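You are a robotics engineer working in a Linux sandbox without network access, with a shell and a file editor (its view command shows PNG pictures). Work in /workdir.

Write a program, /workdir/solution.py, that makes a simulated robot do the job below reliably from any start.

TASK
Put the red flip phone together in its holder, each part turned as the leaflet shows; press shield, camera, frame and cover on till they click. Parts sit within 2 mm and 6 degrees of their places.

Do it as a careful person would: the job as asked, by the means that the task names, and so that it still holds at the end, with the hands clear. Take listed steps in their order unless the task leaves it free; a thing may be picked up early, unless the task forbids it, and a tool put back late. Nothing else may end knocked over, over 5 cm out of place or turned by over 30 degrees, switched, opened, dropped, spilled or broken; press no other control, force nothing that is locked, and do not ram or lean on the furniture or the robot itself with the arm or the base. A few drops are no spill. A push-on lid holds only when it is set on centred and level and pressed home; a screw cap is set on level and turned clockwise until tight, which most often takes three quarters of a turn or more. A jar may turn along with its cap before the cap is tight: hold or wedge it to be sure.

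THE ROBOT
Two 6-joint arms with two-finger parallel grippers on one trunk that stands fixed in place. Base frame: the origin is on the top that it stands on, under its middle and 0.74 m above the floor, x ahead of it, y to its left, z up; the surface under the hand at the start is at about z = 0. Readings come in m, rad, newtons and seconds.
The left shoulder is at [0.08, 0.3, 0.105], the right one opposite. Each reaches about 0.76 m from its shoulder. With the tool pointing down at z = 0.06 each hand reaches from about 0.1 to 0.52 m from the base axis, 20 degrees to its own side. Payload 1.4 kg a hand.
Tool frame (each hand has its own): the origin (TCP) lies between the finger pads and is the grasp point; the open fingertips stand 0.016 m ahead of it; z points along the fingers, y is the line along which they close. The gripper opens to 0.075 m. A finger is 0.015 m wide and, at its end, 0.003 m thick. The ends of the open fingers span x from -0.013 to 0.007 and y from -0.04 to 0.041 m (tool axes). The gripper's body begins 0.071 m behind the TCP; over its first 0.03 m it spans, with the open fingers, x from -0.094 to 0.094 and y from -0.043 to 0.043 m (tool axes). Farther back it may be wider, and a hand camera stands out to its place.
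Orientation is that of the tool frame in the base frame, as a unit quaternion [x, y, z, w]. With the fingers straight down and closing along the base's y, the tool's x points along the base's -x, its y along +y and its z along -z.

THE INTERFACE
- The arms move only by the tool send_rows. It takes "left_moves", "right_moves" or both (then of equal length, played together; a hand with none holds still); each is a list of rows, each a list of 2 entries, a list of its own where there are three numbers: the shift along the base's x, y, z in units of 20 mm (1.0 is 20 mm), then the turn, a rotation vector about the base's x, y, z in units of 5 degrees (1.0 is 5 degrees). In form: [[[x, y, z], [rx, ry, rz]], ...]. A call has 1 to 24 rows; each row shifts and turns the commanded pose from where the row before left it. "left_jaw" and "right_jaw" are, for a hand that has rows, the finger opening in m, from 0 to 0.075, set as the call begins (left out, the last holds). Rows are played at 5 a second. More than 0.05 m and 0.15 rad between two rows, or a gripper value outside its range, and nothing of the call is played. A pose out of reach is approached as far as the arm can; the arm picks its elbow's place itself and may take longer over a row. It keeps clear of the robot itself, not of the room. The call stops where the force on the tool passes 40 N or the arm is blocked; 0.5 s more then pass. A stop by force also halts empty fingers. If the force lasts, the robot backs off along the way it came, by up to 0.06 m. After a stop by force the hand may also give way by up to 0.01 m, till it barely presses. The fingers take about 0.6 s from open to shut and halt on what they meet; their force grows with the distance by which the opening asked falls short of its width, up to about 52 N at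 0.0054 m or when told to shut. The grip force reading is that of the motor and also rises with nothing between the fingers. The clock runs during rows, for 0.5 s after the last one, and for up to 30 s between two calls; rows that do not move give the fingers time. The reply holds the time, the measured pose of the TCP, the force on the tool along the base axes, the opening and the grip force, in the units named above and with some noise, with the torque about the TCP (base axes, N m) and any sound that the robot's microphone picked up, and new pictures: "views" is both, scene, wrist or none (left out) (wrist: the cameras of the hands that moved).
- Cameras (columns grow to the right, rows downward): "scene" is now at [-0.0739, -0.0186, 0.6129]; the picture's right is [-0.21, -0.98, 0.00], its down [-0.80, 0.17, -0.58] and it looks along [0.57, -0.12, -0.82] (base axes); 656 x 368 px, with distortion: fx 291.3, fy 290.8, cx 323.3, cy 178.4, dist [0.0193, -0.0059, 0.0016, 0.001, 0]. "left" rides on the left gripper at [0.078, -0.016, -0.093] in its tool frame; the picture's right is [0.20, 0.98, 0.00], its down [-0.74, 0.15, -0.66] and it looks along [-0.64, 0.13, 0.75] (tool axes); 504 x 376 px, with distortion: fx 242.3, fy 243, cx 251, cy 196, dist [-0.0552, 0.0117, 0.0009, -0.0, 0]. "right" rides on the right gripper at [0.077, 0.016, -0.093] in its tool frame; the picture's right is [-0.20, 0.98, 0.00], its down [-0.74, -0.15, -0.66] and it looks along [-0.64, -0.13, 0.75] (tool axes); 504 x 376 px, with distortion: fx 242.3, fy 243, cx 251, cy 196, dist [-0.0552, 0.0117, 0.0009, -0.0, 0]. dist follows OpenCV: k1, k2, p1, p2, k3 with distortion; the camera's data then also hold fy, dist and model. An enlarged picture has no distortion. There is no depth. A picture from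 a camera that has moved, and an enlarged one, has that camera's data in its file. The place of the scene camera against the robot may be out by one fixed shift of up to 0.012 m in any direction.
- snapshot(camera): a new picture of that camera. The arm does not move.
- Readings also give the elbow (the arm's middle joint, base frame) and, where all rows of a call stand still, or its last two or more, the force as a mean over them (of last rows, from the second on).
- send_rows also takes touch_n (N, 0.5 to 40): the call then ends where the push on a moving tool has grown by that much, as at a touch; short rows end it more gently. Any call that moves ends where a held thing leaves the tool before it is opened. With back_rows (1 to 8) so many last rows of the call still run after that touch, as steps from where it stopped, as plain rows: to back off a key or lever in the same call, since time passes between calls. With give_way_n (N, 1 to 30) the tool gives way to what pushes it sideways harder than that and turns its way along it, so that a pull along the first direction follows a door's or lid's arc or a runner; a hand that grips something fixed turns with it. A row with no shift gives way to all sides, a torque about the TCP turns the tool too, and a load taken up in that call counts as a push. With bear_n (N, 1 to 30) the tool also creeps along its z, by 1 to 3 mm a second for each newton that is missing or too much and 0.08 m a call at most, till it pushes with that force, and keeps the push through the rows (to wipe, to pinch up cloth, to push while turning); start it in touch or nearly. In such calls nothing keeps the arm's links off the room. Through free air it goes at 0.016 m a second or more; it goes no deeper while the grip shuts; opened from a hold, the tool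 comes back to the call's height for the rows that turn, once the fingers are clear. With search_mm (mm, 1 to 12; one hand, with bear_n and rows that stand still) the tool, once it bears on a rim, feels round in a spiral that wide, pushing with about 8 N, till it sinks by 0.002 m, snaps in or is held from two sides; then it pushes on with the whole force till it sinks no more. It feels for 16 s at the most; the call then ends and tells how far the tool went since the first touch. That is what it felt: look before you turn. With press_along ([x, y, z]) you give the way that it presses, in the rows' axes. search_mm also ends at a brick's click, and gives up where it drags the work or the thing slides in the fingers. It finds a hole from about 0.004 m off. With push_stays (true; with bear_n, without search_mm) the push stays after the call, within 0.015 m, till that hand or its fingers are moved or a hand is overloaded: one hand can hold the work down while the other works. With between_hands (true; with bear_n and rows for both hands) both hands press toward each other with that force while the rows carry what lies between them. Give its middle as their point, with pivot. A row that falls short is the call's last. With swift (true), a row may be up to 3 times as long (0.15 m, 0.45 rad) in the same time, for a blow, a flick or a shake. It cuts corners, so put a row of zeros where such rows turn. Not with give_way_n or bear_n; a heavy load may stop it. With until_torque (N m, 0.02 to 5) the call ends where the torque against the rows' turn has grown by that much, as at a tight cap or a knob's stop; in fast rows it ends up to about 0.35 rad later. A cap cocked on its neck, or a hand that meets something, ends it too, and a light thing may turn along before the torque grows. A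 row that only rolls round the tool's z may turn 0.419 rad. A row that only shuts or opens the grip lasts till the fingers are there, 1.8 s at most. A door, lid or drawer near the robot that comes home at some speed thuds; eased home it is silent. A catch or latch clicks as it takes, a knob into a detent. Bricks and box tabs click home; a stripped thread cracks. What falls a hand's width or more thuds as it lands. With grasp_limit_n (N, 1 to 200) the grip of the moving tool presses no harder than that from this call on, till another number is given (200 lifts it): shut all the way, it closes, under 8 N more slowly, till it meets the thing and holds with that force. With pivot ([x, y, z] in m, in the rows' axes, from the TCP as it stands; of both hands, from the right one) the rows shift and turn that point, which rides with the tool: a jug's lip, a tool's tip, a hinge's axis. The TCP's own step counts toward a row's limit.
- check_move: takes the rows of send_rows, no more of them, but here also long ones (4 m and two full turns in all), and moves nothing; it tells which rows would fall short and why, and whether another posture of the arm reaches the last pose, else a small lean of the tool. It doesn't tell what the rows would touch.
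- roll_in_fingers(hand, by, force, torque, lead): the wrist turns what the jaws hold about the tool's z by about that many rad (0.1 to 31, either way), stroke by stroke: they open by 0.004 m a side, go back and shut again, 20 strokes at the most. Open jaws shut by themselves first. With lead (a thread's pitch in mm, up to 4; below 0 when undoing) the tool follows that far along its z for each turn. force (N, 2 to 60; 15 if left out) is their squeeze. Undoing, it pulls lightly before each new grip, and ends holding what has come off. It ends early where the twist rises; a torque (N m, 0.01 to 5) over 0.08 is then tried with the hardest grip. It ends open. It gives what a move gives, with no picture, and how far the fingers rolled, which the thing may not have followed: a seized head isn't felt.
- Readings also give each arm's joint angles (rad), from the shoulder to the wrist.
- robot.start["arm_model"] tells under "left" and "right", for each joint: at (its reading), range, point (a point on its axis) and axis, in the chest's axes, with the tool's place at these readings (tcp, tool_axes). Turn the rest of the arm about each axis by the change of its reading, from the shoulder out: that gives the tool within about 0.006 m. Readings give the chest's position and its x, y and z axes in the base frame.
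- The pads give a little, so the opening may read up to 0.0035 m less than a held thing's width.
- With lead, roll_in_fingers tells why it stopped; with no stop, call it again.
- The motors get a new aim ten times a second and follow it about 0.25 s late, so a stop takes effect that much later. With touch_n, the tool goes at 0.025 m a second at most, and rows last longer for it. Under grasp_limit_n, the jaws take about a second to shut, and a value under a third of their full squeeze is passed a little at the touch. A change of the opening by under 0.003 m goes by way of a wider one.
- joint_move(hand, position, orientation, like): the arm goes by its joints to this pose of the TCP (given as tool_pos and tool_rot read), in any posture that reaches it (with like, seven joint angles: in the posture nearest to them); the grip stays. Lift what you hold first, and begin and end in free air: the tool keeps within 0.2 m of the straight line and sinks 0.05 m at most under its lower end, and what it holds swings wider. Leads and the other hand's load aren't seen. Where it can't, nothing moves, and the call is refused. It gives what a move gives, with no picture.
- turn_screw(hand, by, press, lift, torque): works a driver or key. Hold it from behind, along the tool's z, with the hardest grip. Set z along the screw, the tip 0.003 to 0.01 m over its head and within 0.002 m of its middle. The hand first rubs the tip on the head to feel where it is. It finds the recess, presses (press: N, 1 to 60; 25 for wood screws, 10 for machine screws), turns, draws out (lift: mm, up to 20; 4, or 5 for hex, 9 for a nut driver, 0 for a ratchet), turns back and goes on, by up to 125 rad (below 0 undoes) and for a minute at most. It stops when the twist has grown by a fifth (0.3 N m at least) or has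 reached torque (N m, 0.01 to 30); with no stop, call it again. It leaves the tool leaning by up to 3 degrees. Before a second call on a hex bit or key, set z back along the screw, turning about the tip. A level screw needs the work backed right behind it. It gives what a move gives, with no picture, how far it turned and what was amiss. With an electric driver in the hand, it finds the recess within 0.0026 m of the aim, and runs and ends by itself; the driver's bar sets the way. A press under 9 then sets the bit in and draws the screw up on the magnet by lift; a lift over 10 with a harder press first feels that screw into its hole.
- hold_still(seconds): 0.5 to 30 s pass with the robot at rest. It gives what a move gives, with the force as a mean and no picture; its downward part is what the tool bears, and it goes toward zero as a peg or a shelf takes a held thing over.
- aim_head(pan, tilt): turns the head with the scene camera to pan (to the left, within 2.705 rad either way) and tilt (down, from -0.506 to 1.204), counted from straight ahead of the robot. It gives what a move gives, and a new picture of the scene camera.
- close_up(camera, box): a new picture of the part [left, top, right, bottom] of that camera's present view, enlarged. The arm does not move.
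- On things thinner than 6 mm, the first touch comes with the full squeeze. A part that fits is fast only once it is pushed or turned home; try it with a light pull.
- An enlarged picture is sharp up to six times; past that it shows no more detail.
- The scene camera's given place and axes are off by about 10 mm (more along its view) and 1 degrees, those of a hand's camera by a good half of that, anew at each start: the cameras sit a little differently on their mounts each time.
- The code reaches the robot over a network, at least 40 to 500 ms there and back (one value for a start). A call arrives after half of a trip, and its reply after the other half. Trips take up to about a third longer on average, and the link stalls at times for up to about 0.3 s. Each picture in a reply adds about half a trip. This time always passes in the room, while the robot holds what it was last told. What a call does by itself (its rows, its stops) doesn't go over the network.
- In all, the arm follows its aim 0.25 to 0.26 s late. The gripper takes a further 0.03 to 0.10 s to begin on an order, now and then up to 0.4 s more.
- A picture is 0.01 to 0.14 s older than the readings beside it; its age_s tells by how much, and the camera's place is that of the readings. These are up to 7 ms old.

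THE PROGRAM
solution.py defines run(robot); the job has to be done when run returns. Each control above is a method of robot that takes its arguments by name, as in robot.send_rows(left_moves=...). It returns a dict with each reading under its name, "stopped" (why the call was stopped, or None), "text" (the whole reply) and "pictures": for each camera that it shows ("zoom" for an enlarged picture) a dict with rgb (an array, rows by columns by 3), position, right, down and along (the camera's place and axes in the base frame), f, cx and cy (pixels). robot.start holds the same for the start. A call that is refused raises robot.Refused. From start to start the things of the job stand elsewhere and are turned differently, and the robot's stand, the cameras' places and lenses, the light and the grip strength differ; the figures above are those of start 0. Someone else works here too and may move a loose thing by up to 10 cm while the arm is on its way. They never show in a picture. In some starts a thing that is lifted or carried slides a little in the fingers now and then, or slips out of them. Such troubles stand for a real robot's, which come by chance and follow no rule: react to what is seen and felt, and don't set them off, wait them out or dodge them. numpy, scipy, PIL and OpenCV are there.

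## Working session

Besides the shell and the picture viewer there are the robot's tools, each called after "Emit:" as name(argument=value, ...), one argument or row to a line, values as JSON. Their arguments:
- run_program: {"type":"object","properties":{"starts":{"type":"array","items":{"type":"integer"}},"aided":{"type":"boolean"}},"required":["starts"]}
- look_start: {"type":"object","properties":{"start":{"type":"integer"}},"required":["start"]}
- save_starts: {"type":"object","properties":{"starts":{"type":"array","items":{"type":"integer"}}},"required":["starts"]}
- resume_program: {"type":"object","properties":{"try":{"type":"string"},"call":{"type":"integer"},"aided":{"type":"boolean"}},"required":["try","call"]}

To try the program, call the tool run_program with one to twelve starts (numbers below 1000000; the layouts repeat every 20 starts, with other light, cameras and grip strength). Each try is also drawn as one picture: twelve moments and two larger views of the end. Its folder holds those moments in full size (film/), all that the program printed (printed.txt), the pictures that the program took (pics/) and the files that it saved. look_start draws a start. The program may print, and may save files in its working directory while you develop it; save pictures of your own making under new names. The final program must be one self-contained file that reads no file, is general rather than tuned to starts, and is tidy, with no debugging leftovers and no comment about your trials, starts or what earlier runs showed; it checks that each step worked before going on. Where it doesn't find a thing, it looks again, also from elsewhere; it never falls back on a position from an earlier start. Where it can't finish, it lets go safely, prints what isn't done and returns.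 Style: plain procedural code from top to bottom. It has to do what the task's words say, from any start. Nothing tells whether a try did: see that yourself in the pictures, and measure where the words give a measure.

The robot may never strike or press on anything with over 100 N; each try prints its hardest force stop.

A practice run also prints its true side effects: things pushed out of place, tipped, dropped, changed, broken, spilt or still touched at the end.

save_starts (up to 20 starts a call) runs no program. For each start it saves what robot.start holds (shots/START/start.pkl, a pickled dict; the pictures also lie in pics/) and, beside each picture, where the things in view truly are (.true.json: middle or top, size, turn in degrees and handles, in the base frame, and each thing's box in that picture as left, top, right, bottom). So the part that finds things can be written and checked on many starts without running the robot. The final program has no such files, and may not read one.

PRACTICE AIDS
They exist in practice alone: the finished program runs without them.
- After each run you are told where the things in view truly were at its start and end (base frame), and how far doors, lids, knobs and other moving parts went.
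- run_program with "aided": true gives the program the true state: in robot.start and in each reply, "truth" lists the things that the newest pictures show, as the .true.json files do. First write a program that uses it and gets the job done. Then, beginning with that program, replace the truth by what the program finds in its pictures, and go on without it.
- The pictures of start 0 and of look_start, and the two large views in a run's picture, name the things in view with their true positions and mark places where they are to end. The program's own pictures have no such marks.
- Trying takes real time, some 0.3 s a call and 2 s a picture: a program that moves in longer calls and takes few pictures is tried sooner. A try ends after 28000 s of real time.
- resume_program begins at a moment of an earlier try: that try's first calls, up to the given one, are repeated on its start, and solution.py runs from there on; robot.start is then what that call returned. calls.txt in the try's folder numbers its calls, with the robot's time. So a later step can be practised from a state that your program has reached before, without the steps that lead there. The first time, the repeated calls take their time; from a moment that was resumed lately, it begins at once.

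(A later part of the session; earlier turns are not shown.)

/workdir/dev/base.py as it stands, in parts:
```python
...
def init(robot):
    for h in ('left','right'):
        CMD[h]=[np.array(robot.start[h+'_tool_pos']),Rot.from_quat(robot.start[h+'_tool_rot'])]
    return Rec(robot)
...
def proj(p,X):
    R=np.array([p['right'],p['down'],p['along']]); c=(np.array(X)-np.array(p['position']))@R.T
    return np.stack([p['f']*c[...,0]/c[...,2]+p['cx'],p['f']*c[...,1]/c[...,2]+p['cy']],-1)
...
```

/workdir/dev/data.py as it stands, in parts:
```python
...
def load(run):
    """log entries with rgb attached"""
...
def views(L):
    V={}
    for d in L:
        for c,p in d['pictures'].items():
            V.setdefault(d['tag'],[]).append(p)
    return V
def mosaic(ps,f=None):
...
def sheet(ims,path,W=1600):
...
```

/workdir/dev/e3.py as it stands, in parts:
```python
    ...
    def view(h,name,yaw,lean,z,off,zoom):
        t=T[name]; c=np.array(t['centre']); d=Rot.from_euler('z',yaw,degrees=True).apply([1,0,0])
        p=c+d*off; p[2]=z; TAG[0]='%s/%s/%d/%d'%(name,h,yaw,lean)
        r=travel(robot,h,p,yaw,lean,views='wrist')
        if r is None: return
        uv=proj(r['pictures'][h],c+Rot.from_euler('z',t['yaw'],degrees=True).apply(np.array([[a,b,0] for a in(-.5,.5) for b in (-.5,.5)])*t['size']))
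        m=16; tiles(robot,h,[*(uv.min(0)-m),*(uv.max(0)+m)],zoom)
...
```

Emit:
run_program(
  starts=[0],
  aided=true,
)

```text
start 0: the program ran to its end; ended at 132 s after 193 calls; force stops 0; side effects: none; picture: runs/007_start0/film.png
truly, at the start (base frame, m): flip phone housing middle [0.221, 0.077, 0.007], turned 175.0 degrees; key mat middle [0.397, 0.161, 0.015], turned -99.0 degrees; circuit board middle [0.41, 0.24, 0.015], turned -99.0 degrees; sim card middle [0.376, -0.192, 0.013], turned -89.0 degrees; ringer middle [0.377, -0.242, 0.015], turned -89.0 degrees; flat battery middle [0.378, -0.301, 0.016], turned -89.0 degrees; shield can middle [0.374, -0.099, 0.014], turned -89.0 degrees; camera module middle [0.375, -0.147, 0.016], turned -89.0 degrees; middle frame middle [0.123, -0.116, 0.005], turned 134.0 degrees; battery cover middle [0.423, 0.323, 0.015], turned -99.0 degrees; wide parts rest middle [0.41, 0.24, 0.007], turned -99.0 degrees; narrow parts rest middle [0.376, -0.203, 0.007], turned -89.0 degrees; case hood middle [0.41, 0.565, 0.04], turned -90.0 degrees; leaflet middle [0.621, 0.039, 0.133], turned -89.0 degrees; board rest middle [0.46, 0.675, 0.007], turned -90.0 degrees
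truly, at the end (base frame, m): flip phone housing middle [0.221, 0.077, 0.007], turned 175.0 degrees; key mat middle [0.397, 0.161, 0.015], turned -99.0 degrees; circuit board middle [0.41, 0.24, 0.015], turned -99.0 degrees; middle frame middle [0.123, -0.116, 0.005], turned 134.0 degrees; battery cover middle [0.423, 0.323, 0.015], turned -99.0 degrees; wide parts rest middle [0.41, 0.24, 0.007], turned -99.0 degrees; case hood middle [0.41, 0.565, 0.04], turned -90.0 degrees; leaflet middle [0.621, 0.039, 0.133], turned -89.0 degrees; board rest middle [0.46, 0.675, 0.007], turned -90.0 degrees
middle frame/right/100/40 ["right hand out of reach, approached as far as the arm can: row 13 (row 13: the arm would meet the robot's body; short by 0.012 m and 0.087 rad)"]
flip phone housing/right/90/0 ['right hand out of reach, approached as far as the arm can: row 1 (row 1: the arm would meet the other arm; short by 0.029 m and 0.052 rad)']
flip phone housing/right/90/0 ['left hand out of reach, approached as far as the arm can: row 1 (row 1: the arm would meet the other arm; short by 0.035 m and 0.052 rad)']
fing/right/90/35/20 ['right hand out of reach, approached as far as the arm can: row 1 (row 1: joint 4 at its end (1 is at the shoulder); short by 0.022 m and 0.07 rad)']
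fing/right/90/35/20 ['left hand out of reach, approached as far as the arm can: row 1 (row 1: the arm would meet the other arm; short by 0.031 m and 0.122 rad)']
fing/right/90/5/20 ['right hand out of reach, approached as far as the arm can: row 1 (row 1: joint 4 at its end (1 is at the shoulder); short by 0.003 m and 0.122 rad)']
fing/right/45/5/20 ['right hand out of reach, approached as far as the arm can: row 1 (row 1: the arm would meet the other arm; short by 0.002 m and 0.122 rad)']
fing/right/0/5/20 ['right hand out of reach, approached as far as the arm can: row 1 (row 1: the arm would meet the other arm; short by 0.002 m and 0.14 rad)']
fing/left/0/5/20 ['left hand out of reach, approached as far as the arm can: row 6 (row 6: joint 4 at its end (1 is at the shoulder); short by 0.003 m and 0.07 rad)']
```

```bash
cd /workdir; python3 - <<'E'
import sys; sys.path.insert(0,'/workdir/dev')
from data import *
V=views(load(7))
print([k for k in V if 'step' not in k])
def c(k,a=0.25):
    m=mosaic(V[k])['rgb']; h,w=m.shape[:2]; return m[int(h*a):int(h*(1-a)),int(w*a*0.6):int(w*(1-a*1.4))]
sheet([mosaic(V[k])['rgb'] for k in ['flip phone housing/left/-50/0','flip phone housing/left/-130/40']]+[mosaic(V[k])['rgb'] for k in V if k.startswith('fing/left')][:4]+[c(k+'/right/0/40') for k in ('ringer','sim card','camera module','shield can')],'/workdir/tmp/a.png',1700)
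E
```

```text
['battery cover/left/0/40', 'circuit board/left/0/40', 'key mat/left/0/40', 'holder/left/-20/40', 'flip phone housing/left/0/0', 'flip phone housing/left/-50/0', 'flip phone housing/left/-100/0', 'flip phone housing/left/-150/0', 'flip phone housing/left/-130/40', 'flat battery/right/0/40', 'ringer/right/0/40', 'sim card/right/0/40', 'camera module/right/0/40', 'shield can/right/0/40', 'middle frame/right/100/40', 'flip phone housing/right/90/0', 'fing/right/90/35/20', 'own/right/90/35/20', 'fing/right/90/35/0', 'own/right/90/35/0', 'fing/right/90/5/20', 'own/right/90/5/20', 'fing/right/45/5/20', 'own/right/45/5/20', 'fing/right/0/5/20', 'own/right/0/5/20', 'fing/left/90/35/20', 'own/left/90/35/20', 'fing/left/90/35/0', 'own/left/90/35/0', 'fing/left/90/5/20', 'own/left/90/5/20', 'fing/left/45/5/20', 'own/left/45/5/20', 'fing/left/0/5/20', 'own/left/0/5/20']
```

View /workdir/tmp/a.png

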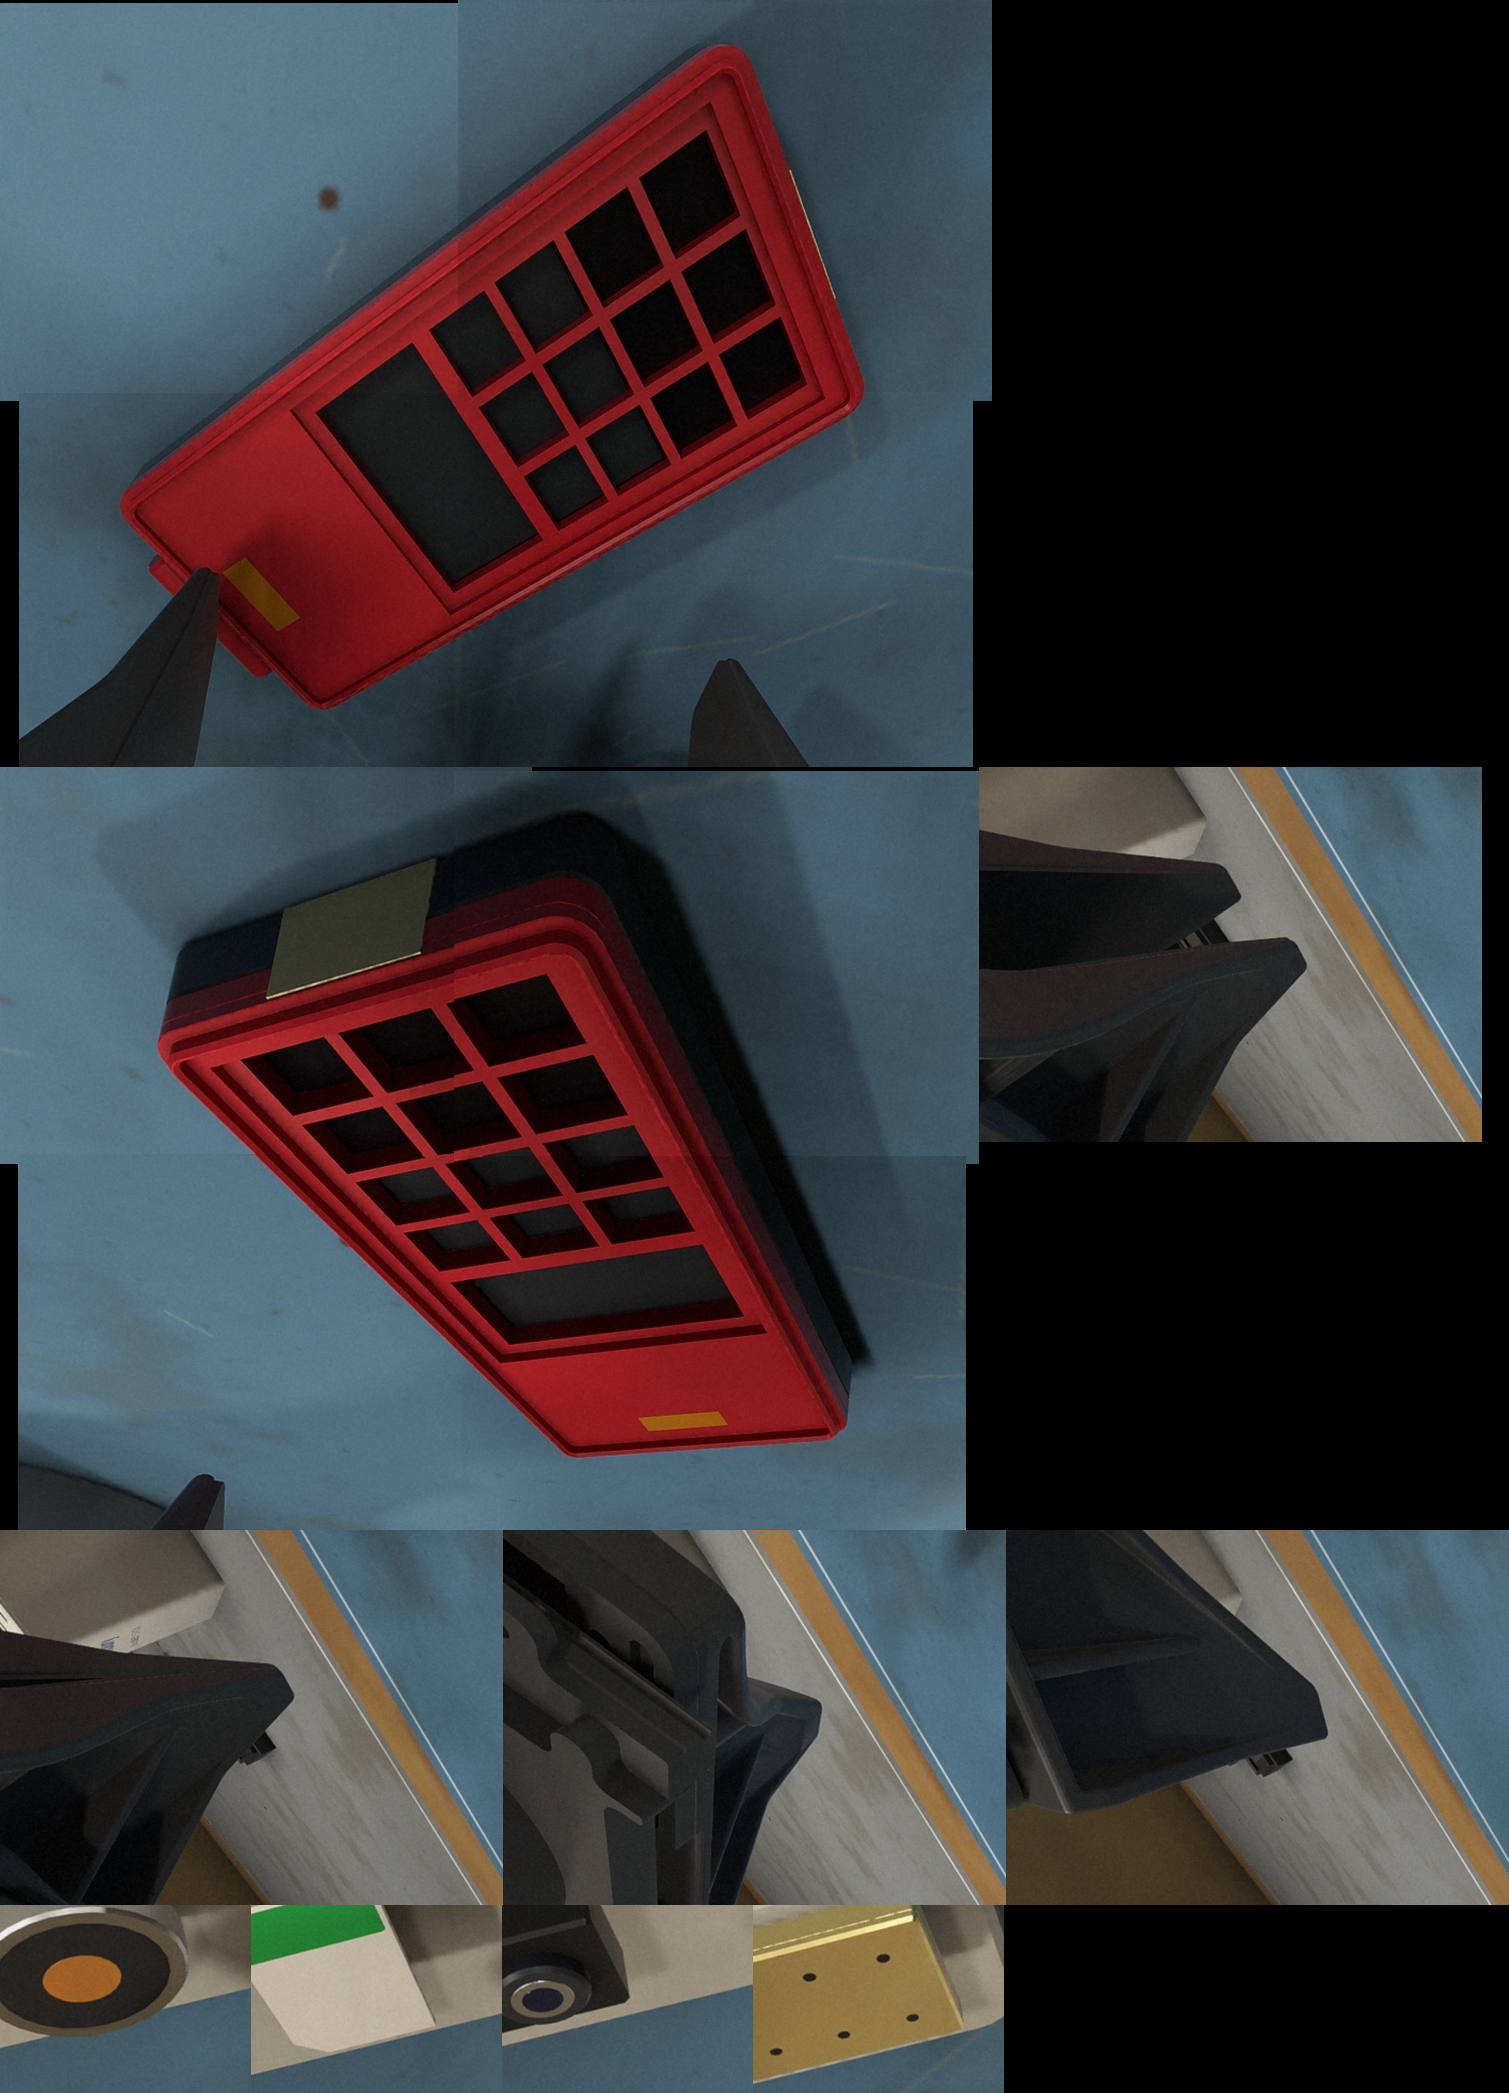

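```bash
cd /workdir; mkdir -p src; cat > src/10_geom.py <<'E'
import cv2
import numpy as np
from scipy.spatial.transform import Rotation

# ---------------------------------------------------------------- geometry
# Poses are 4x4 matrices. Lengths are in mm; angles are in degrees, joints and twists in rad.


def pose(x=0.0, y=0.0, z=0.0, yaw=0.0, pitch=0.0, roll=0.0):
    T = np.eye(4)
    T[:3, :3] = Rotation.from_euler("ZYX", [yaw, pitch, roll], degrees=True).as_matrix()
    T[:3, 3] = x, y, z
    return T


def inv(T):
    return np.linalg.inv(T)


def apply(T, points):
    return np.asarray(points, float) @ T[:3, :3].T + T[:3, 3]


def from_twist(twist):
    T = np.eye(4)
    T[:3, :3] = Rotation.from_rotvec(twist[3:]).as_matrix()
    T[:3, 3] = twist[:3]
    return T


def to_twist(T):
    return np.r_[T[:3, 3], Rotation.from_matrix(T[:3, :3]).as_rotvec()]


def step_between(A, B):
    """Shift and rotation vector, in base axes, that lead from pose A to pose B."""
    return np.r_[B[:3, 3] - A[:3, 3], Rotation.from_matrix(B[:3, :3] @ A[:3, :3].T).as_rotvec()]


def yaw_of(T):
    return np.degrees(np.arctan2(-T[0, 1], T[1, 1]))


def tilt_of(T):
    return np.degrees(np.arccos(np.clip(T[2, 2], -1, 1)))


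def wrap(angle):
    return (angle + 180) % 360 - 180


def spread(xy, z, tilt, yaw):
    """Standard deviations of a pose, as a twist in the thing's own axes."""
    return np.r_[xy, xy, z, np.radians([tilt, tilt, yaw])]


E
cat > src/20_shapes.py <<'E'
# ---------------------------------------------------------------- what the things look like
# A thing is a table of edge points: place, outward normal, tone, side.
# The tone weighs the colours so that the inside of an outline is the brighter side.
# Thing axes: x toward the phone's hinge, y to the left, z up from the thing's underside.

LIGHT = (0.4, 0.4, 0.2)
DARK = (-0.33, -0.34, -0.33)
RED = (1.0, -0.6, -0.3)
BLUE = (-0.9, 0.0, 0.6)
GREEN = (-0.8, 0.3, -0.3)
YELLOW = (0.6, 0.3, -0.9)
WARM = (0.9, 0.1, -0.5)
ALL, NEAR, FAR = 0, 1, -1  # an edge shows always, or only where its wall faces to / from the camera


def rectangle(x, y, length, width, radius=0.0):
    corners = []
    for k, (sx, sy) in enumerate([(1, 1), (-1, 1), (-1, -1), (1, -1)]):
        for a in np.radians(90 * k + np.linspace(0, 90, 5 if radius else 1)):
            corners.append([x + sx * (length / 2 - radius) + radius * np.cos(a),
                            y + sy * (width / 2 - radius) + radius * np.sin(a)])
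    return np.array(corners)


def line(a, b, z, tone, side=ALL, step=1.5):
    """Edge points from a to b, with the inside on the left."""
    a, b = np.array(a, float), np.array(b, float)
    length = np.linalg.norm(b - a)
    count = int(length / step + 0.5)
    dx, dy = (b - a) / length
    return np.array([[*(a + (b - a) * (k + 0.75) / (count + 0.5)), z, dy, -dx, 0, *tone, side]
                     for k in range(count)]).reshape(-1, 10)


def outline(corners, z, tone, side=ALL, step=1.5):
    return np.vstack([line(a, b, z, tone, side, step) for a, b in zip(corners, np.roll(corners, -1, 0))])


def circle(x, y, radius, z, tone, side=ALL, count=12):
    return np.array([[x + radius * np.cos(a), y + radius * np.sin(a), z, np.cos(a), np.sin(a), 0, *tone, side]
                     for a in np.linspace(0, 2 * np.pi, count, endpoint=False)])


def block(corners, bottom, top, tone, step=1.5):
    """The silhouette of an upright prism."""
    return np.vstack([outline(corners, bottom, tone, NEAR, step), outline(corners, top, tone, FAR, step)])


def mirrored(edges, axis):
    other = edges.copy()
    other[:, [axis, axis + 3]] *= -1
    return np.vstack([edges, other])


def moved(edges, T):
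    return np.c_[apply(T, edges[:, :3]), edges[:, 3:6] @ T[:3, :3].T, edges[:, 6:]]


E
cat > src/40_vision.py <<'E'
# ---------------------------------------------------------------- finding things in pictures


def as_view(picture):
    """An enlarged (undistorted) picture, ready for measuring."""
    camera = np.eye(4)
    axes = np.array([picture["right"], picture["down"], picture["along"]]).T
    camera[:3, :3] = Rotation.from_matrix(axes).as_matrix()
    camera[:3, 3] = np.array(picture["position"]) * 1000
    image = picture["rgb"].astype(np.float32)
    return {"image": cv2.GaussianBlur(image, (0, 0), 0.7), "camera": camera, "f": picture["f"],
            "centre": np.array([picture["cx"], picture["cy"]]), "hidden": np.zeros(image.shape[:2], np.uint8)}


def pixels(view, points):
    """Pixels of points that are given in the camera's axes."""
    return view["f"] * points[..., :2] / np.maximum(points[..., 2:], 1.0) + view["centre"]


def sample(image, uv):
    uv = uv.astype(np.float32)
    return cv2.remap(image, uv[..., 0], uv[..., 1], cv2.INTER_LINEAR, borderMode=cv2.BORDER_REPLICATE)


def hide(view, points, margin):
    """Marks what lies behind a convex body (corners in the camera's axes) as not to be measured."""
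    hull = cv2.convexHull(np.clip(pixels(view, points), -9000, 9000).astype(np.int32))
    cv2.fillConvexPoly(view["hidden"], hull, 1)
    cv2.polylines(view["hidden"], [hull], True, 1, int(2 * margin * view["f"] / points[:, 2].max()) + 3)


def behind_boxes(points, eye, boxes):
    """Which points are hidden from the eye by a box (x0, y0, z0, x1, y1, z1)."""
    ray = (eye - points + 1e-9)[:, None]
    a, b = (boxes[:, :3] - points[:, None]) / ray, (boxes[:, 3:] - points[:, None]) / ray
    enter, leave = np.minimum(a, b).max(2), np.maximum(a, b).min(2)
    return (leave > np.maximum(enter, 0) + 1e-3).any(1)


def facing(thing, eye):
    edges = thing["edges"]
    ray = eye - edges[:, :3]
    toward = np.sum(ray * edges[:, 3:6], 1) / np.linalg.norm(ray, axis=1)
    edges = edges[toward * edges[:, 9] >= 0]
    return edges[~behind_boxes(edges[:, :3], eye, np.reshape(thing["boxes"], (-1, 6)))]


def visible(view, thing, T):
    """The edge points of a thing at pose T that a view shows."""
    M = inv(view["camera"]) @ T
    edges = facing(thing, inv(M)[:3, 3])
    uv = np.round(pixels(view, apply(M, edges[:, :3]))).astype(int)
    rows, columns = view["hidden"].shape
    inside = (uv >= 4).all(1) & (uv[:, 0] < columns - 4) & (uv[:, 1] < rows - 4)
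    return edges[inside][view["hidden"][uv[inside, 1], uv[inside, 0]] == 0]


def match_edges(view, edges, T, reach):
    """Seeks each edge point across its edge. Gives pixel, normal, whether found and pixels per mm."""
    M = inv(view["camera"]) @ T
    points = apply(M, edges[:, :3])
    uv = pixels(view, points)
    along = pixels(view, points + 0.1 * np.cross([0, 0, 1], edges[:, 3:6]) @ M[:3, :3].T) - uv
    normal = along[:, ::-1] * [-1, 1] / np.linalg.norm(along, axis=1, keepdims=True)
    scale = view["f"] / points[:, 2]
    radius = np.maximum(reach * scale, 2.5)
    steps = np.arange(-int(radius.max()) - 3, int(radius.max()) + 4)
    strip = uv[:, None] + steps[None, :, None] * normal[:, None]
    beside = (normal[:, ::-1] * [-1, 1])[:, None]
    colours = sum(sample(view["image"], strip + k * beside) for k in (-1.2, 0, 1.2)) / 3
    tone = np.einsum("nsc,nc->ns", colours, edges[:, 6:9])
    slope = (tone[:, :-2] - tone[:, 2:]) / 2
    before, here, after = slope[:, :-2], slope[:, 1:-1], slope[:, 2:]
    away = steps[None, 2:-2] / radius[:, None]
    peak = (here >= before) & (here > after) & (here > 1.6) & (np.abs(away) <= 1)
    best = np.argmax(np.where(peak, here * np.exp(-away ** 2), 0), 1)
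    at = np.arange(len(edges)), best
    bend = np.minimum(before[at] - 2 * here[at] + after[at], -1e-6)
    offset = steps[2:-2][best] + np.clip(0.5 * (before[at] - after[at]) / bend, -0.5, 0.5)
    return uv + offset[:, None] * normal, normal, peak[at], scale


def edge_errors(view, edges, T, found, normal):
    """Distances in pixels from the found edges, and their slopes by a twist of the thing."""
    M = inv(view["camera"]) @ T
    points = apply(M, edges[:, :3])
    error = np.sum((found - pixels(view, points)) * normal, 1)
    slope = np.c_[normal, -np.sum(normal * points[:, :2], 1) / points[:, 2]] * view["f"] / points[:, 2:]
    slope = slope @ M[:3, :3]
    return error, np.c_[slope, np.cross(edges[:, :3], slope)]


def fit(views, thing, guess, deviation, reach=2.0):
    """Fits a thing's pose to the edges in the views, from a guess with the given deviation.

    Gives the pose, the share of its visible edge points that agree, and the pose's information.
    """
    T, share, information = guess, 0.0, np.zeros((6, 6))
    prior = np.diag(1 / deviation ** 2)
    for reach in [r for r in (6, 4, 3, 2, 1.4, 1, 0.7, 0.5, 0.35, 0.3) if r <= reach]:
        shown = [(view, visible(view, thing, T)) for view in views]
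        matches = [(view, edges, *match_edges(view, edges, T, reach)) for view, edges in shown if len(edges)]
        if sum(len(m[1]) for m in matches) < 12:
            return T, 0.0, np.zeros((6, 6))
        found = np.concatenate([m[4] for m in matches])
        scale = np.concatenate([m[5] for m in matches])
        limit = np.maximum(reach * scale, 1.6)
        noise = np.hypot(0.5, 0.12 * scale) * max(1.0, reach / 0.5)
        for narrow in (1.5, 1.0, 0.7, 0.7):
            parts = [edge_errors(view, edges, T, uv, normal) for view, edges, uv, normal, _, _ in matches]
            error, slope = np.concatenate([p[0] for p in parts]), np.vstack([p[1] for p in parts])
            weight = found * np.maximum(1 - (error / (narrow * limit)) ** 2, 0) ** 2 / noise ** 2
            information = slope.T @ (slope * weight[:, None])
            pull = slope.T @ (weight * error) - prior @ to_twist(inv(guess) @ T)
            T = T @ from_twist(np.linalg.solve(information + prior, pull))
        share = np.mean(found & (np.abs(error) < np.maximum(0.2 * scale, 1.0)))
    return T, share, information


def search(view, thing, guess, reach, turns, cell, count=1):
    """Slides and turns a thing in its own plane around a guess. Gives the best (score, pose) pairs."""
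    M = inv(view["camera"]) @ guess
    eye = inv(M)[:3, 3]
    height = np.median(thing["edges"][:, 2])
    border = int(np.linalg.norm(thing["edges"][:, :2], axis=1).max() / cell) + int(20 / cell)
    nx, ny = (np.broadcast_to(reach, 2) / cell).astype(int)
    xs, ys = np.arange(-nx - border, nx + border + 1) * cell, np.arange(-ny - border, ny + border + 1) * cell
    uv = pixels(view, apply(M, np.stack(np.broadcast_arrays(xs[:, None], ys[None], height), -1)))
    blur = max(0.4 * cell * view["f"] / np.linalg.norm(eye), 0.3)
    top = cv2.GaussianBlur(sample(cv2.GaussianBlur(view["image"], (0, 0), blur), uv), (0, 0), 0.7)
    rows, columns = view["hidden"].shape
    shown = (uv > 0).all(2) & (uv[..., 0] < columns) & (uv[..., 1] < rows) & (sample(view["hidden"], uv) == 0)
    slopes, answers = {}, {}

    def answer(tone, direction):
        if tone not in slopes:
            gx, gy = np.gradient(top @ np.float32(tone))
            size = np.hypot(gx, gy) + 1e-3
            slopes[tone] = gx / size, gy / size, size ** 2 / (size ** 2 + 9)
        if (tone, direction) not in answers:
            gx, gy, strength = slopes[tone]
            agree = -(gx * float(np.cos(direction * np.pi / 12)) + gy * float(np.sin(direction * np.pi / 12)))
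            answers[tone, direction] = np.where(shown, 50 * strength * np.maximum(agree, 0) ** 4, 12).astype(np.int16)
        return answers[tone, direction]

    best = np.zeros((2 * nx + 1, 2 * ny + 1))
    best_turn = np.zeros_like(best)
    for turn in turns:
        edges = moved(facing(thing, apply(pose(yaw=-turn), eye)), pose(yaw=turn))
        edges = edges[np.linspace(0, len(edges) - 1, min(len(edges), 160)).astype(int)]
        flat = eye[:2] + (edges[:, :2] - eye[:2]) * (height - eye[2]) / (edges[:, 2:3] - eye[2])
        cells = np.clip(np.round(flat / cell).astype(int) + border, 0, 2 * border)
        directions = np.round(np.arctan2(edges[:, 4], edges[:, 3]) * 12 / np.pi).astype(int) % 24
        total = np.zeros(best.shape, np.int16)
        for (i, j), tone, direction in zip(cells, edges[:, 6:9], directions):
            total += answer(tuple(tone), direction)[i:i + 2 * nx + 1, j:j + 2 * ny + 1]
        score = total / (50 * len(edges))
        best_turn[score > best] = turn
        best = np.maximum(best, score)
    results, gap = [], int(2.5 / cell) + 2
    for _ in range(count):
        i, j = np.unravel_index(np.argmax(best), best.shape)
        results.append((best[i, j], guess @ pose((i - nx) * cell, (j - ny) * cell, 0, best_turn[i, j])))
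        best[max(i - gap, 0):i + gap + 1, max(j - gap, 0):j + gap + 1] = 0
    return results


E
cat > dev/lib.py <<'E'
import sys,glob; sys.path.insert(0,'/workdir/dev')
from data import *
for f in ('10_geom','20_shapes','40_vision'): exec(open(f'/workdir/src/{f}.py').read())
np.set_printoptions(precision=2,suppress=True,linewidth=200)
def rectify(vs,T,z,L,W,s=8,grid=10):
    """image with x to the right, y up"""
    xs=np.arange(-L/2,L/2,1/s); ys=np.arange(W/2,-W/2,-1/s)
    X=np.stack(np.broadcast_arrays(xs[None],ys[:,None],z),-1); out=np.zeros(X.shape,np.uint8)
    for v in vs:
        uv=pixels(v,apply(inv(v['camera'])@T,X)); h,w=v['hidden'].shape
        ok=(uv>0).all(2)&(uv[...,0]<w-1)&(uv[...,1]<h-1)
        out[ok]=sample(v['image'],uv)[ok]
    if grid:
        for x in np.arange(-200,200,grid):
            if abs(x)<L/2: cv2.putText(out,str(x),(int((x+L/2)*s)-6,10),0,0.35,(255,255,0))
            if abs(x)<W/2: cv2.putText(out,str(x),(0,int((W/2-x)*s)+3),0,0.35,(255,255,0))
            for y in np.arange(-200,200,grid): cv2.drawMarker(out,(int(round((x+L/2)*s)),int(round((W/2-y)*s))),(0,255,0),cv2.MARKER_CROSS,5)
    return out
def overlay(v,thing,T,im=None,k=1,reach=0.4):
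    if im is None:
        im=v['image'].copy(); im[v['hidden']>0]=im[v['hidden']>0]*0.8+[40,0,40]
        im=cv2.resize(im.clip(0,255).astype(np.uint8),None,fx=k,fy=k,interpolation=cv2.INTER_CUBIC)
    e=visible(v,thing,T)
    if len(e):
        f,n,ok,sc=match_edges(v,e,T,reach); err,_=edge_errors(v,e,T,f,n)
        uv=pixels(v,apply(inv(v['camera'])@T,e[:,:3]))
        for p,o,r,s in zip(uv,ok,err,sc):
            cv2.circle(im,tuple(np.round(((p+0.5)*k-0.5)*16).astype(int).tolist()),14,(0,255,0) if o and abs(r)<max(1,0.2*s) else (255,0,255),-1,cv2.LINE_AA,4)
    return im
TRUE0={'housing':pose(221.3,80,0,-95),'mat':pose(397,161,13,-9),'board':pose(410,240,13,-9),'sim':pose(376,-192,13,1),'ringer':pose(377,-242,13,1),'battery':pose(378,-301,13,1),'shield':pose(374,-99,13,1),'camera':pose(375,-147,13,1),'frame':pose(123,-116,0,224),'cover':pose(423,323,13,-9),'holder':pose(370,30,0,0),'wide':pose(410,240,0,-9),'narrow':pose(376,-203,0,1)}
LONG={'housing':'flip phone housing','mat':'key mat','board':'circuit board','sim':'sim card','ringer':'ringer','battery':'flat battery','shield':'shield can','camera':'camera module','frame':'middle frame','cover':'battery cover','holder':'holder','wide':'wide parts rest','narrow':'narrow parts rest'}
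def model_views():
    V=views(load(6)); V={k:v for k,v in V.items() if not k.startswith(('flip','holder/left'))}
    V.update({k:v for k,v in views(load(7)).items() if not k.startswith(('step','fing','own','flip phone housing/right'))})
    return {k:[as_view(p) for p in v if 'dist' not in p] for k,v in V.items()}
E
cat > dev/m0.py <<'E'
from lib import *
V=model_views()
R=rectangle
M0={'board':outline(R(0,0,100,46,2),1,BLUE),'mat':outline(R(0,0,66,42,1),4,(0,0,1)),'cover':block(R(0,0,106,52,4),0,3.5,RED),
'frame':block(R(0,0,106,52,4),0,7,DARK),'housing':block(R(0,0,106,52,4),6.5,11.5,RED),'battery':block(R(0,0,50,34,1),0,6,YELLOW)}
ims=[]
for n,k,z,L,W in [('board','circuit board/left/-100',1,104,50),('mat','key mat/left/-60',4,70,46),('cover','battery cover/left/-60',4,110,56),('frame','middle frame/right/110',9,110,56),('housing','flip phone housing/left/-50/0',10,120,56),('battery','flat battery/right/-60',6,54,38)]:
    th=dict(edges=M0[n],boxes=[])
    m=as_view(mosaic([dict(rgb=v['image'].astype(np.uint8),f=v['f'],cx=v['centre'][0],cy=v['centre'][1],position=v['camera'][:3,3]/1000,right=v['camera'][:3,0],down=v['camera'][:3,1],along=v['camera'][:3,2]) for v in V[k]]))
    s,T=search(m,th,TRUE0[n],25,range(-8,9,2),1.5)[0]
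    T,sh,I=fit(V[k],th,T,spread(10,10,6,6),4)
    print(n,round(s,2),round(sh,2),to_twist(inv(TRUE0[n])@T)*[1,1,1,57,57,57])
    ims.append(rectify(V[k],T,z,L,W,7))
sheet(ims,'/workdir/tmp/a.png',1600)
E
cd dev; time python3 m0.py
```

```text
board 0.89 0.98 [ 2.65  2.54  0.91  0.25 -0.68  0.35]
mat 0.92 1.0 [ 0.85  1.35 -0.76 -0.06 -1.25  0.51]
cover 0.96 1.0 [ 0.48  3.53 -0.73  0.98 -1.07  0.42]
frame 0.89 0.82 [-6.23 11.19 -0.4   0.42 -0.53  0.61]
housing 0.9 0.84 [ 2.   -1.88  0.98 -1.72 -0.99  0.77]
battery 0.95 1.0 [-8.84 -1.21 -5.21  3.66  0.76  1.33]
real	0m5.138s
user	0m4.479s
sys	0m0.790s
```

View /workdir/tmp/a.png

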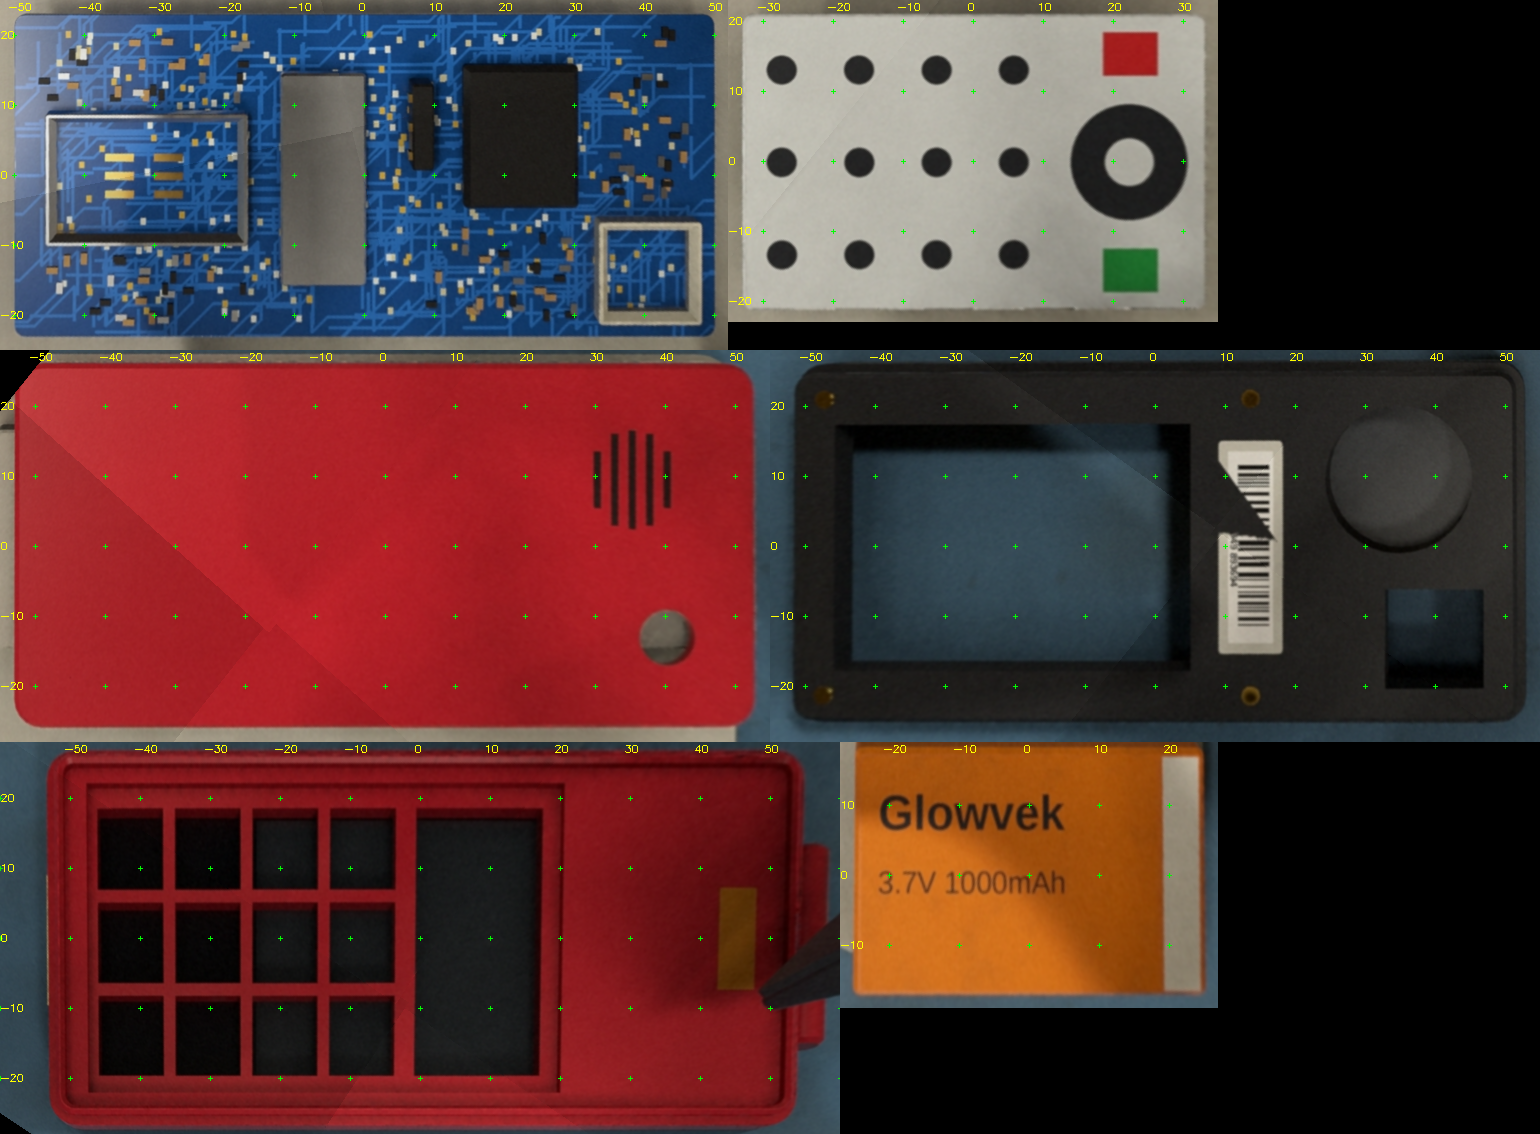

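```bash
cd /workdir/dev; cat > pfit.py <<'E'
from lib import *
def mos(vs):
    return as_view(mosaic([dict(rgb=v['image'].astype(np.uint8),f=v['f'],cx=v['centre'][0],cy=v['centre'][1],position=v['camera'][:3,3]/1000,right=v['camera'][:3,0],down=v['camera'][:3,1],along=v['camera'][:3,2]) for v in vs]))
def pfit(build,groups,Ts,reaches=(1.5,1,0.7,0.5,0.4,0.3,0.3),sig=1.0,quiet=False,dev=spread(10,10,5,5)):
    vals={}
    def P(n,v): return vals.setdefault(n,v)
    build(P); names=list(vals); init=dict(vals); n=len(names); G=list(Ts); Ts=list(Ts)
    for reach in reaches:
        th=build(P); E=th['edges']; D=[]
        for k in names:
            for eps in (1e-4,-1e-4):
                vals[k]+=eps; E2=build(P)['edges']; vals[k]-=eps
                if len(E2)==len(E): break
            D.append((E2[:,:3]-E[:,:3])/eps)
        D=np.array(D); th2=dict(th,edges=np.c_[E,np.arange(len(E))])
        H=np.zeros((n+6*len(Ts),)*2); g=np.zeros(len(H)); st=[]
        for i,vs in enumerate(groups):
            Ts[i],sh,_=fit(vs,th,Ts[i],dev,reach); rr=[]
            for v in vs:
                e=visible(v,th2,Ts[i])
                if not len(e): continue
                f,nr,ok,sc=match_edges(v,e,Ts[i],reach); err,J=edge_errors(v,e,Ts[i],f,nr)
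                w=ok*np.maximum(1-(err/np.maximum(1.3*reach*sc,1.5))**2,0)**2/0.5**2
                A=np.zeros((len(e),len(H))); A[:,:n]=np.einsum('knc,nc->nk',D[:,e[:,10].astype(int)],J[:,:3]); A[:,n+6*i:n+6*i+6]=J
                H+=A.T@(A*w[:,None]); g+=A.T@(w*err); rr+=list(np.abs(err/sc)[ok])
            st.append('%.2f/%.3f'%(sh,np.median(rr) if rr else 9))
            H[n+6*i:n+6*i+6,n+6*i:n+6*i+6]+=np.diag(1/dev**2)
        H[:n,:n]+=np.eye(n)/sig**2; g[:n]+=np.array([init[k]-vals[k] for k in names])/sig**2
        d=np.linalg.solve(H,g); C=np.sqrt(np.diag(np.linalg.inv(H)))
        for j,k in enumerate(names): vals[k]+=d[j]
        for i in range(len(Ts)): Ts[i]=Ts[i]@from_twist(d[n+6*i:n+6*i+6])
    if not quiet:
        print('  ',' '.join(st)); print('  ',' '.join('%s=%.2f%s'%(k,vals[k],'(%.2f)'%c if c>0.05 else '') for k,c in zip(names,C)))
    return build(P),Ts,vals
E
cat > m1.py <<'E'
from pfit import *
V=model_views(); R=rectangle
def T_(*e,boxes=[]): return dict(edges=np.vstack(e),boxes=boxes)
NB=(0,-0.3,-0.8)
def board(P): return T_(outline(R(0,0,100,46,2),1,BLUE),
    block(R(P('sx',-31),P('sy',0),P('sl',28.6),P('sw',18.4)),1,P('sz',2.4),WARM),
    outline(R(P('px',-6),P('py',0),P('pl',12),P('pw',30)),P('pz',2.2),WARM,FAR),outline(R(P('px',-6),P('py',0),P('pl',12),P('pw',30)),1,(0.5,0,-0.8),NEAR),
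    block(R(P('cx',22),P('cy',6),P('cl',16),P('cw',20)),1,P('cz',2.4),NB),
    outline(R(P('kx',40),P('ky',-13),P('kl',14.4),P('kl',14.4)),P('kz',3.6),(1,0,0)))
def mat(P): return T_(outline(R(0,0,66,42,1),4,(0,0,1),FAR),
    *[circle(P('x0',-27.2)+P('dx',11)*i,P('dy',13.2)*j,P('r',2.2),P('z',4),DARK) for i in range(4) for j in(-1,0,1)],
    circle(P('rx',22.2),0,P('r1',8.25),P('z',4),DARK,count=32),circle(P('rx',22.2),0,P('r2',3.5),P('z',4),LIGHT),
    mirrored(outline(R(P('qx',22.3),P('qy',15.4),P('ql',7.8),P('qw',6.2)),P('z',4),DARK),1))
def cover(P): return T_(block(R(0,0,106,52,P('r',4)),P('z0',0),P('z1',3.5),RED),circle(P('hx',40),P('hy',-13),P('hr',4),4,(-1,0.6,0.3),NEAR,24),
    *[outline(R(P('gx',35)+P('gd',2.5)*k,P('gy',9.5),P('gw',1),P('gl%d'%abs(k),[14,13,8][abs(k)])),4,(-1,0,0),step=1) for k in range(-2,3)])
def frame(P): return T_(block(R(0,0,106,52,P('r',4)),P('z0',0),P('z1',7),NB),outline(R(P('lx',13.5),0,P('ll',9),P('lw',30)),9,LIGHT),
    *[mirrored(circle(P('x%d'%k,x),P('sy',21),P('sr',1.3),9,WARM),1) for k,x in enumerate((13.5,-47))],
    block(R(P('wx',-20.3),0,P('wl',50.8),P('ww',34.8)),P('wz1',9),P('wz0',3),(0,.3,.8)),block(R(P('kx',40),P('ky',-13),P('kl',14),P('kl',14)),P('wz1',9),P('kz0',7),(0,.3,.8)),
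    circle(P('rx',35),P('ry',9.5),P('rr',10.4),P('wz1',9),DARK,FAR,32),circle(P('rx',35),P('ry',9.5),P('rr',10.4),P('rz',7),LIGHT,FAR,32))
def housing(P): return T_(block(R(0,0,106,52,P('r',4)),P('z0',6.5),P('z1',11.5),RED),
    *[outline(R(P('x0',-41.2)+P('dx',11)*i,P('dy',13.2)*j,P('hl',9.3),P('hw',11.4)),10,(-1,0,0)) for i in range(4) for j in(-1,0,1)],
    outline(R(P('wx',8.3),0,P('wl',18),P('ww',38)),10,(-1,0,0)),outline(R(P('ox',45),0,P('ol',5),P('ow',14)),P('oz',11.5),(0,1,0)),
    outline(R(P('px',-14),0,P('pl',67),P('pw',43)),P('pz',11.5),(-1,0,0),FAR),outline(R(P('px',-14),0,P('pl',67),P('pw',43)),10,(1,0,0),FAR),
    outline(R(0,0,P('il',101),P('iw',47),2),P('iz',13),(-1,0,0),FAR),outline(R(0,0,P('il',101),P('iw',47),2),P('pz',11.5),(1,0,0),FAR),
    outline(R(0,0,P('al',103),P('aw',49),2),P('iz',13),(1,0,0),NEAR),outline(R(0,0,P('al',103),P('aw',49),2),P('az',11.5),(-1,0,0),NEAR),
    outline(R(0,0,106,52,4),P('zb',0),NB,NEAR),boxes=[[53,-15,0,59,15,13]])
def battery(P): return T_(block(R(0,0,50,34,1),P('z0',0),P('z1',5.8),(.8,-.1,-.8)),outline(R(P('x',21.7),0,P('l',5.3),P('w',33.2)),6,(0,0,1)))
def shield(P): return T_(block(R(0,0,P('l',19),23),P('z0',0),P('z1',3),YELLOW,0.7),*[circle(P('dx',5)*i,P('dy',7)*j,P('r',.7),3,DARK) for i in(-1,1) for j in(-1,0,1)])
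def sim(P): return T_(outline(np.array([[12.5,7.5],[-12.5,7.5],[-12.5,-7.5],[12.5-P('c',3),-7.5],[12.5,-7.5+P('c',3)]]),0.8,LIGHT,step=.7),outline(R(P('x',-8.5),0,P('l',7),P('w',13)),0.8,GREEN,step=.7))
def ringer(P): return T_(circle(0,0,P('r1',8),4,DARK,count=48),circle(0,0,P('r2',3.5),P('z2',4),(1,0,0),count=32),circle(0,0,10,P('z1',3.6),DARK,FAR,48))
def camera(P): return T_(block(R(0,0,11,11),0,P('z1',4.5),DARK,0.5),circle(0,0,P('r1',2.5),P('z2',6),LIGHT,count=24),circle(0,0,P('r2',1.5),P('z2',6),DARK,count=16))
def holder(P): return T_(outline(R(0,0,P('l',138),P('w',84),6),10,WARM,FAR),outline(R(0,0,P('l',138),P('w',84),6),0,WARM,NEAR))
if __name__=='__main__':
  ims=[]; out={}
  for n in sys.argv[1:]:
    b=globals()[n]; th=b(lambda n,v:v); ks=[k for k in V if k.startswith(LONG[n])]; Ts=[]; print(n)
    small=n in('shield','sim','ringer','camera')
    for k in ks:
        s,T=search(mos(V[k]),th,TRUE0[n],25,range(-8,9,2) if n!='ringer' else [0],0.6 if small else 1.5)[0]
        Ts.append(fit(V[k],th,T,spread(10,10,4,4),1.4 if small else 3)[0])
    th,Ts,vals=pfit(b,[V[k] for k in ks],Ts,reaches=(1,.7,.5,.4,.3,.3,.3) if n!='holder' else (4,3,2,2,1,1))
    pickle.dump((ks,Ts,th),open(f'/workdir/tmp/fit_{n}.pkl','wb'))
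    if n=='holder': ims+=[rectify(V[ks[i]],Ts[i],10,150,100,5) for i in (1,2)]
    if small: ims.append(rectify(V[ks[0]],Ts[0],th['edges'][:,2].max(),30,30,10,5))
  if ims: sheet(ims,'/workdir/tmp/a.png',1600)
E
time python3 m1.py board mat cover frame housing battery shield sim ringer camera holder
```

```text
board
   0.91/0.022 0.90/0.031 0.91/0.038 0.96/0.022 0.79/0.042
   sx=-30.94 sy=0.11 sl=28.37 sw=17.94 sz=3.12 px=-5.95 py=-0.08 pl=11.69 pw=29.50 pz=2.87 cx=22.03 cy=5.97 cl=16.03 cw=20.04 cz=2.42 kx=39.99 ky=-13.02 kl=14.48 kz=2.97
mat
   1.00/0.022 1.00/0.020 0.99/0.025 1.00/0.017
   x0=-27.53 dx=11.06 dy=13.24 r=2.11 z=4.15 rx=22.08 r1=8.32 r2=3.42 qx=22.27 qy=15.51 ql=7.80 qw=6.25
cover
   1.00/0.028 0.61/0.040 0.98/0.031 0.97/0.064
   r=3.80(0.06) z0=3.59(0.08) z1=3.58 hx=40.13 hy=-12.96 hr=3.84 gx=35.17 gd=2.54 gy=9.61 gw=1.02 gl2=8.08(0.07) gl1=13.11(0.07) gl0=13.97(0.10)
frame
   0.74/0.025 0.64/0.035 0.78/0.041 0.86/0.025 0.70/0.037
   r=3.53 z0=-0.24 z1=6.49 lx=14.05 ll=9.15 lw=30.30 x0=14.03 sy=21.11 sr=1.31 x1=-47.16 wx=-20.61 wl=51.69 ww=34.94 wz1=8.70 wz0=2.09 kx=39.88 ky=-12.72 kl=13.47 kz0=4.69(0.05) rx=35.10 ry=9.62 rr=10.53 rz=4.67
housing
   0.97/0.032 0.92/0.018 0.77/0.025 0.74/0.020 0.86/0.024
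   r=3.91 z0=7.09 z1=11.69 x0=-41.55 dx=11.01 dy=13.13 hl=9.29 hw=11.32 wx=8.05 wl=17.92 ww=37.56 ox=44.11 ol=5.17 ow=14.16 oz=11.58 px=-14.00 pl=67.05 pw=42.97 pz=11.52 il=101.10 iw=46.96 iz=12.92 al=103.52 aw=49.65 az=11.37 zb=0.13
battery
   1.00/0.021 1.00/0.013 0.97/0.024 0.88/0.021
   z0=0.77(0.08) z1=5.78 x=21.60 l=5.27 w=32.56(0.05)
shield
   1.00/0.053 0.97/0.034 0.97/0.045 0.97/0.029
   l=19.28 z0=-0.44 z1=3.17 dx=5.33 dy=7.33 r=0.60
sim
   1.00/0.015 1.00/0.011 0.99/0.014 0.98/0.023
   c=3.11 x=-8.31 l=6.87 w=13.90
ringer
   0.95/0.017 0.96/0.013 0.93/0.019 0.99/0.014
   r1=8.16 r2=3.64 z2=4.05 z1=3.71
camera
   1.00/0.035 0.92/0.049 1.00/0.016 0.94/0.016
   z1=4.58 r1=2.40 z2=6.12 r2=1.55
holder
   0.75/0.024 0.86/0.045 0.79/0.058 0.60/0.082 0.61/0.015
   l=153.10(0.53) w=94.05(0.33)
real	0m20.145s
user	0m22.045s
sys	0m0.484s
```

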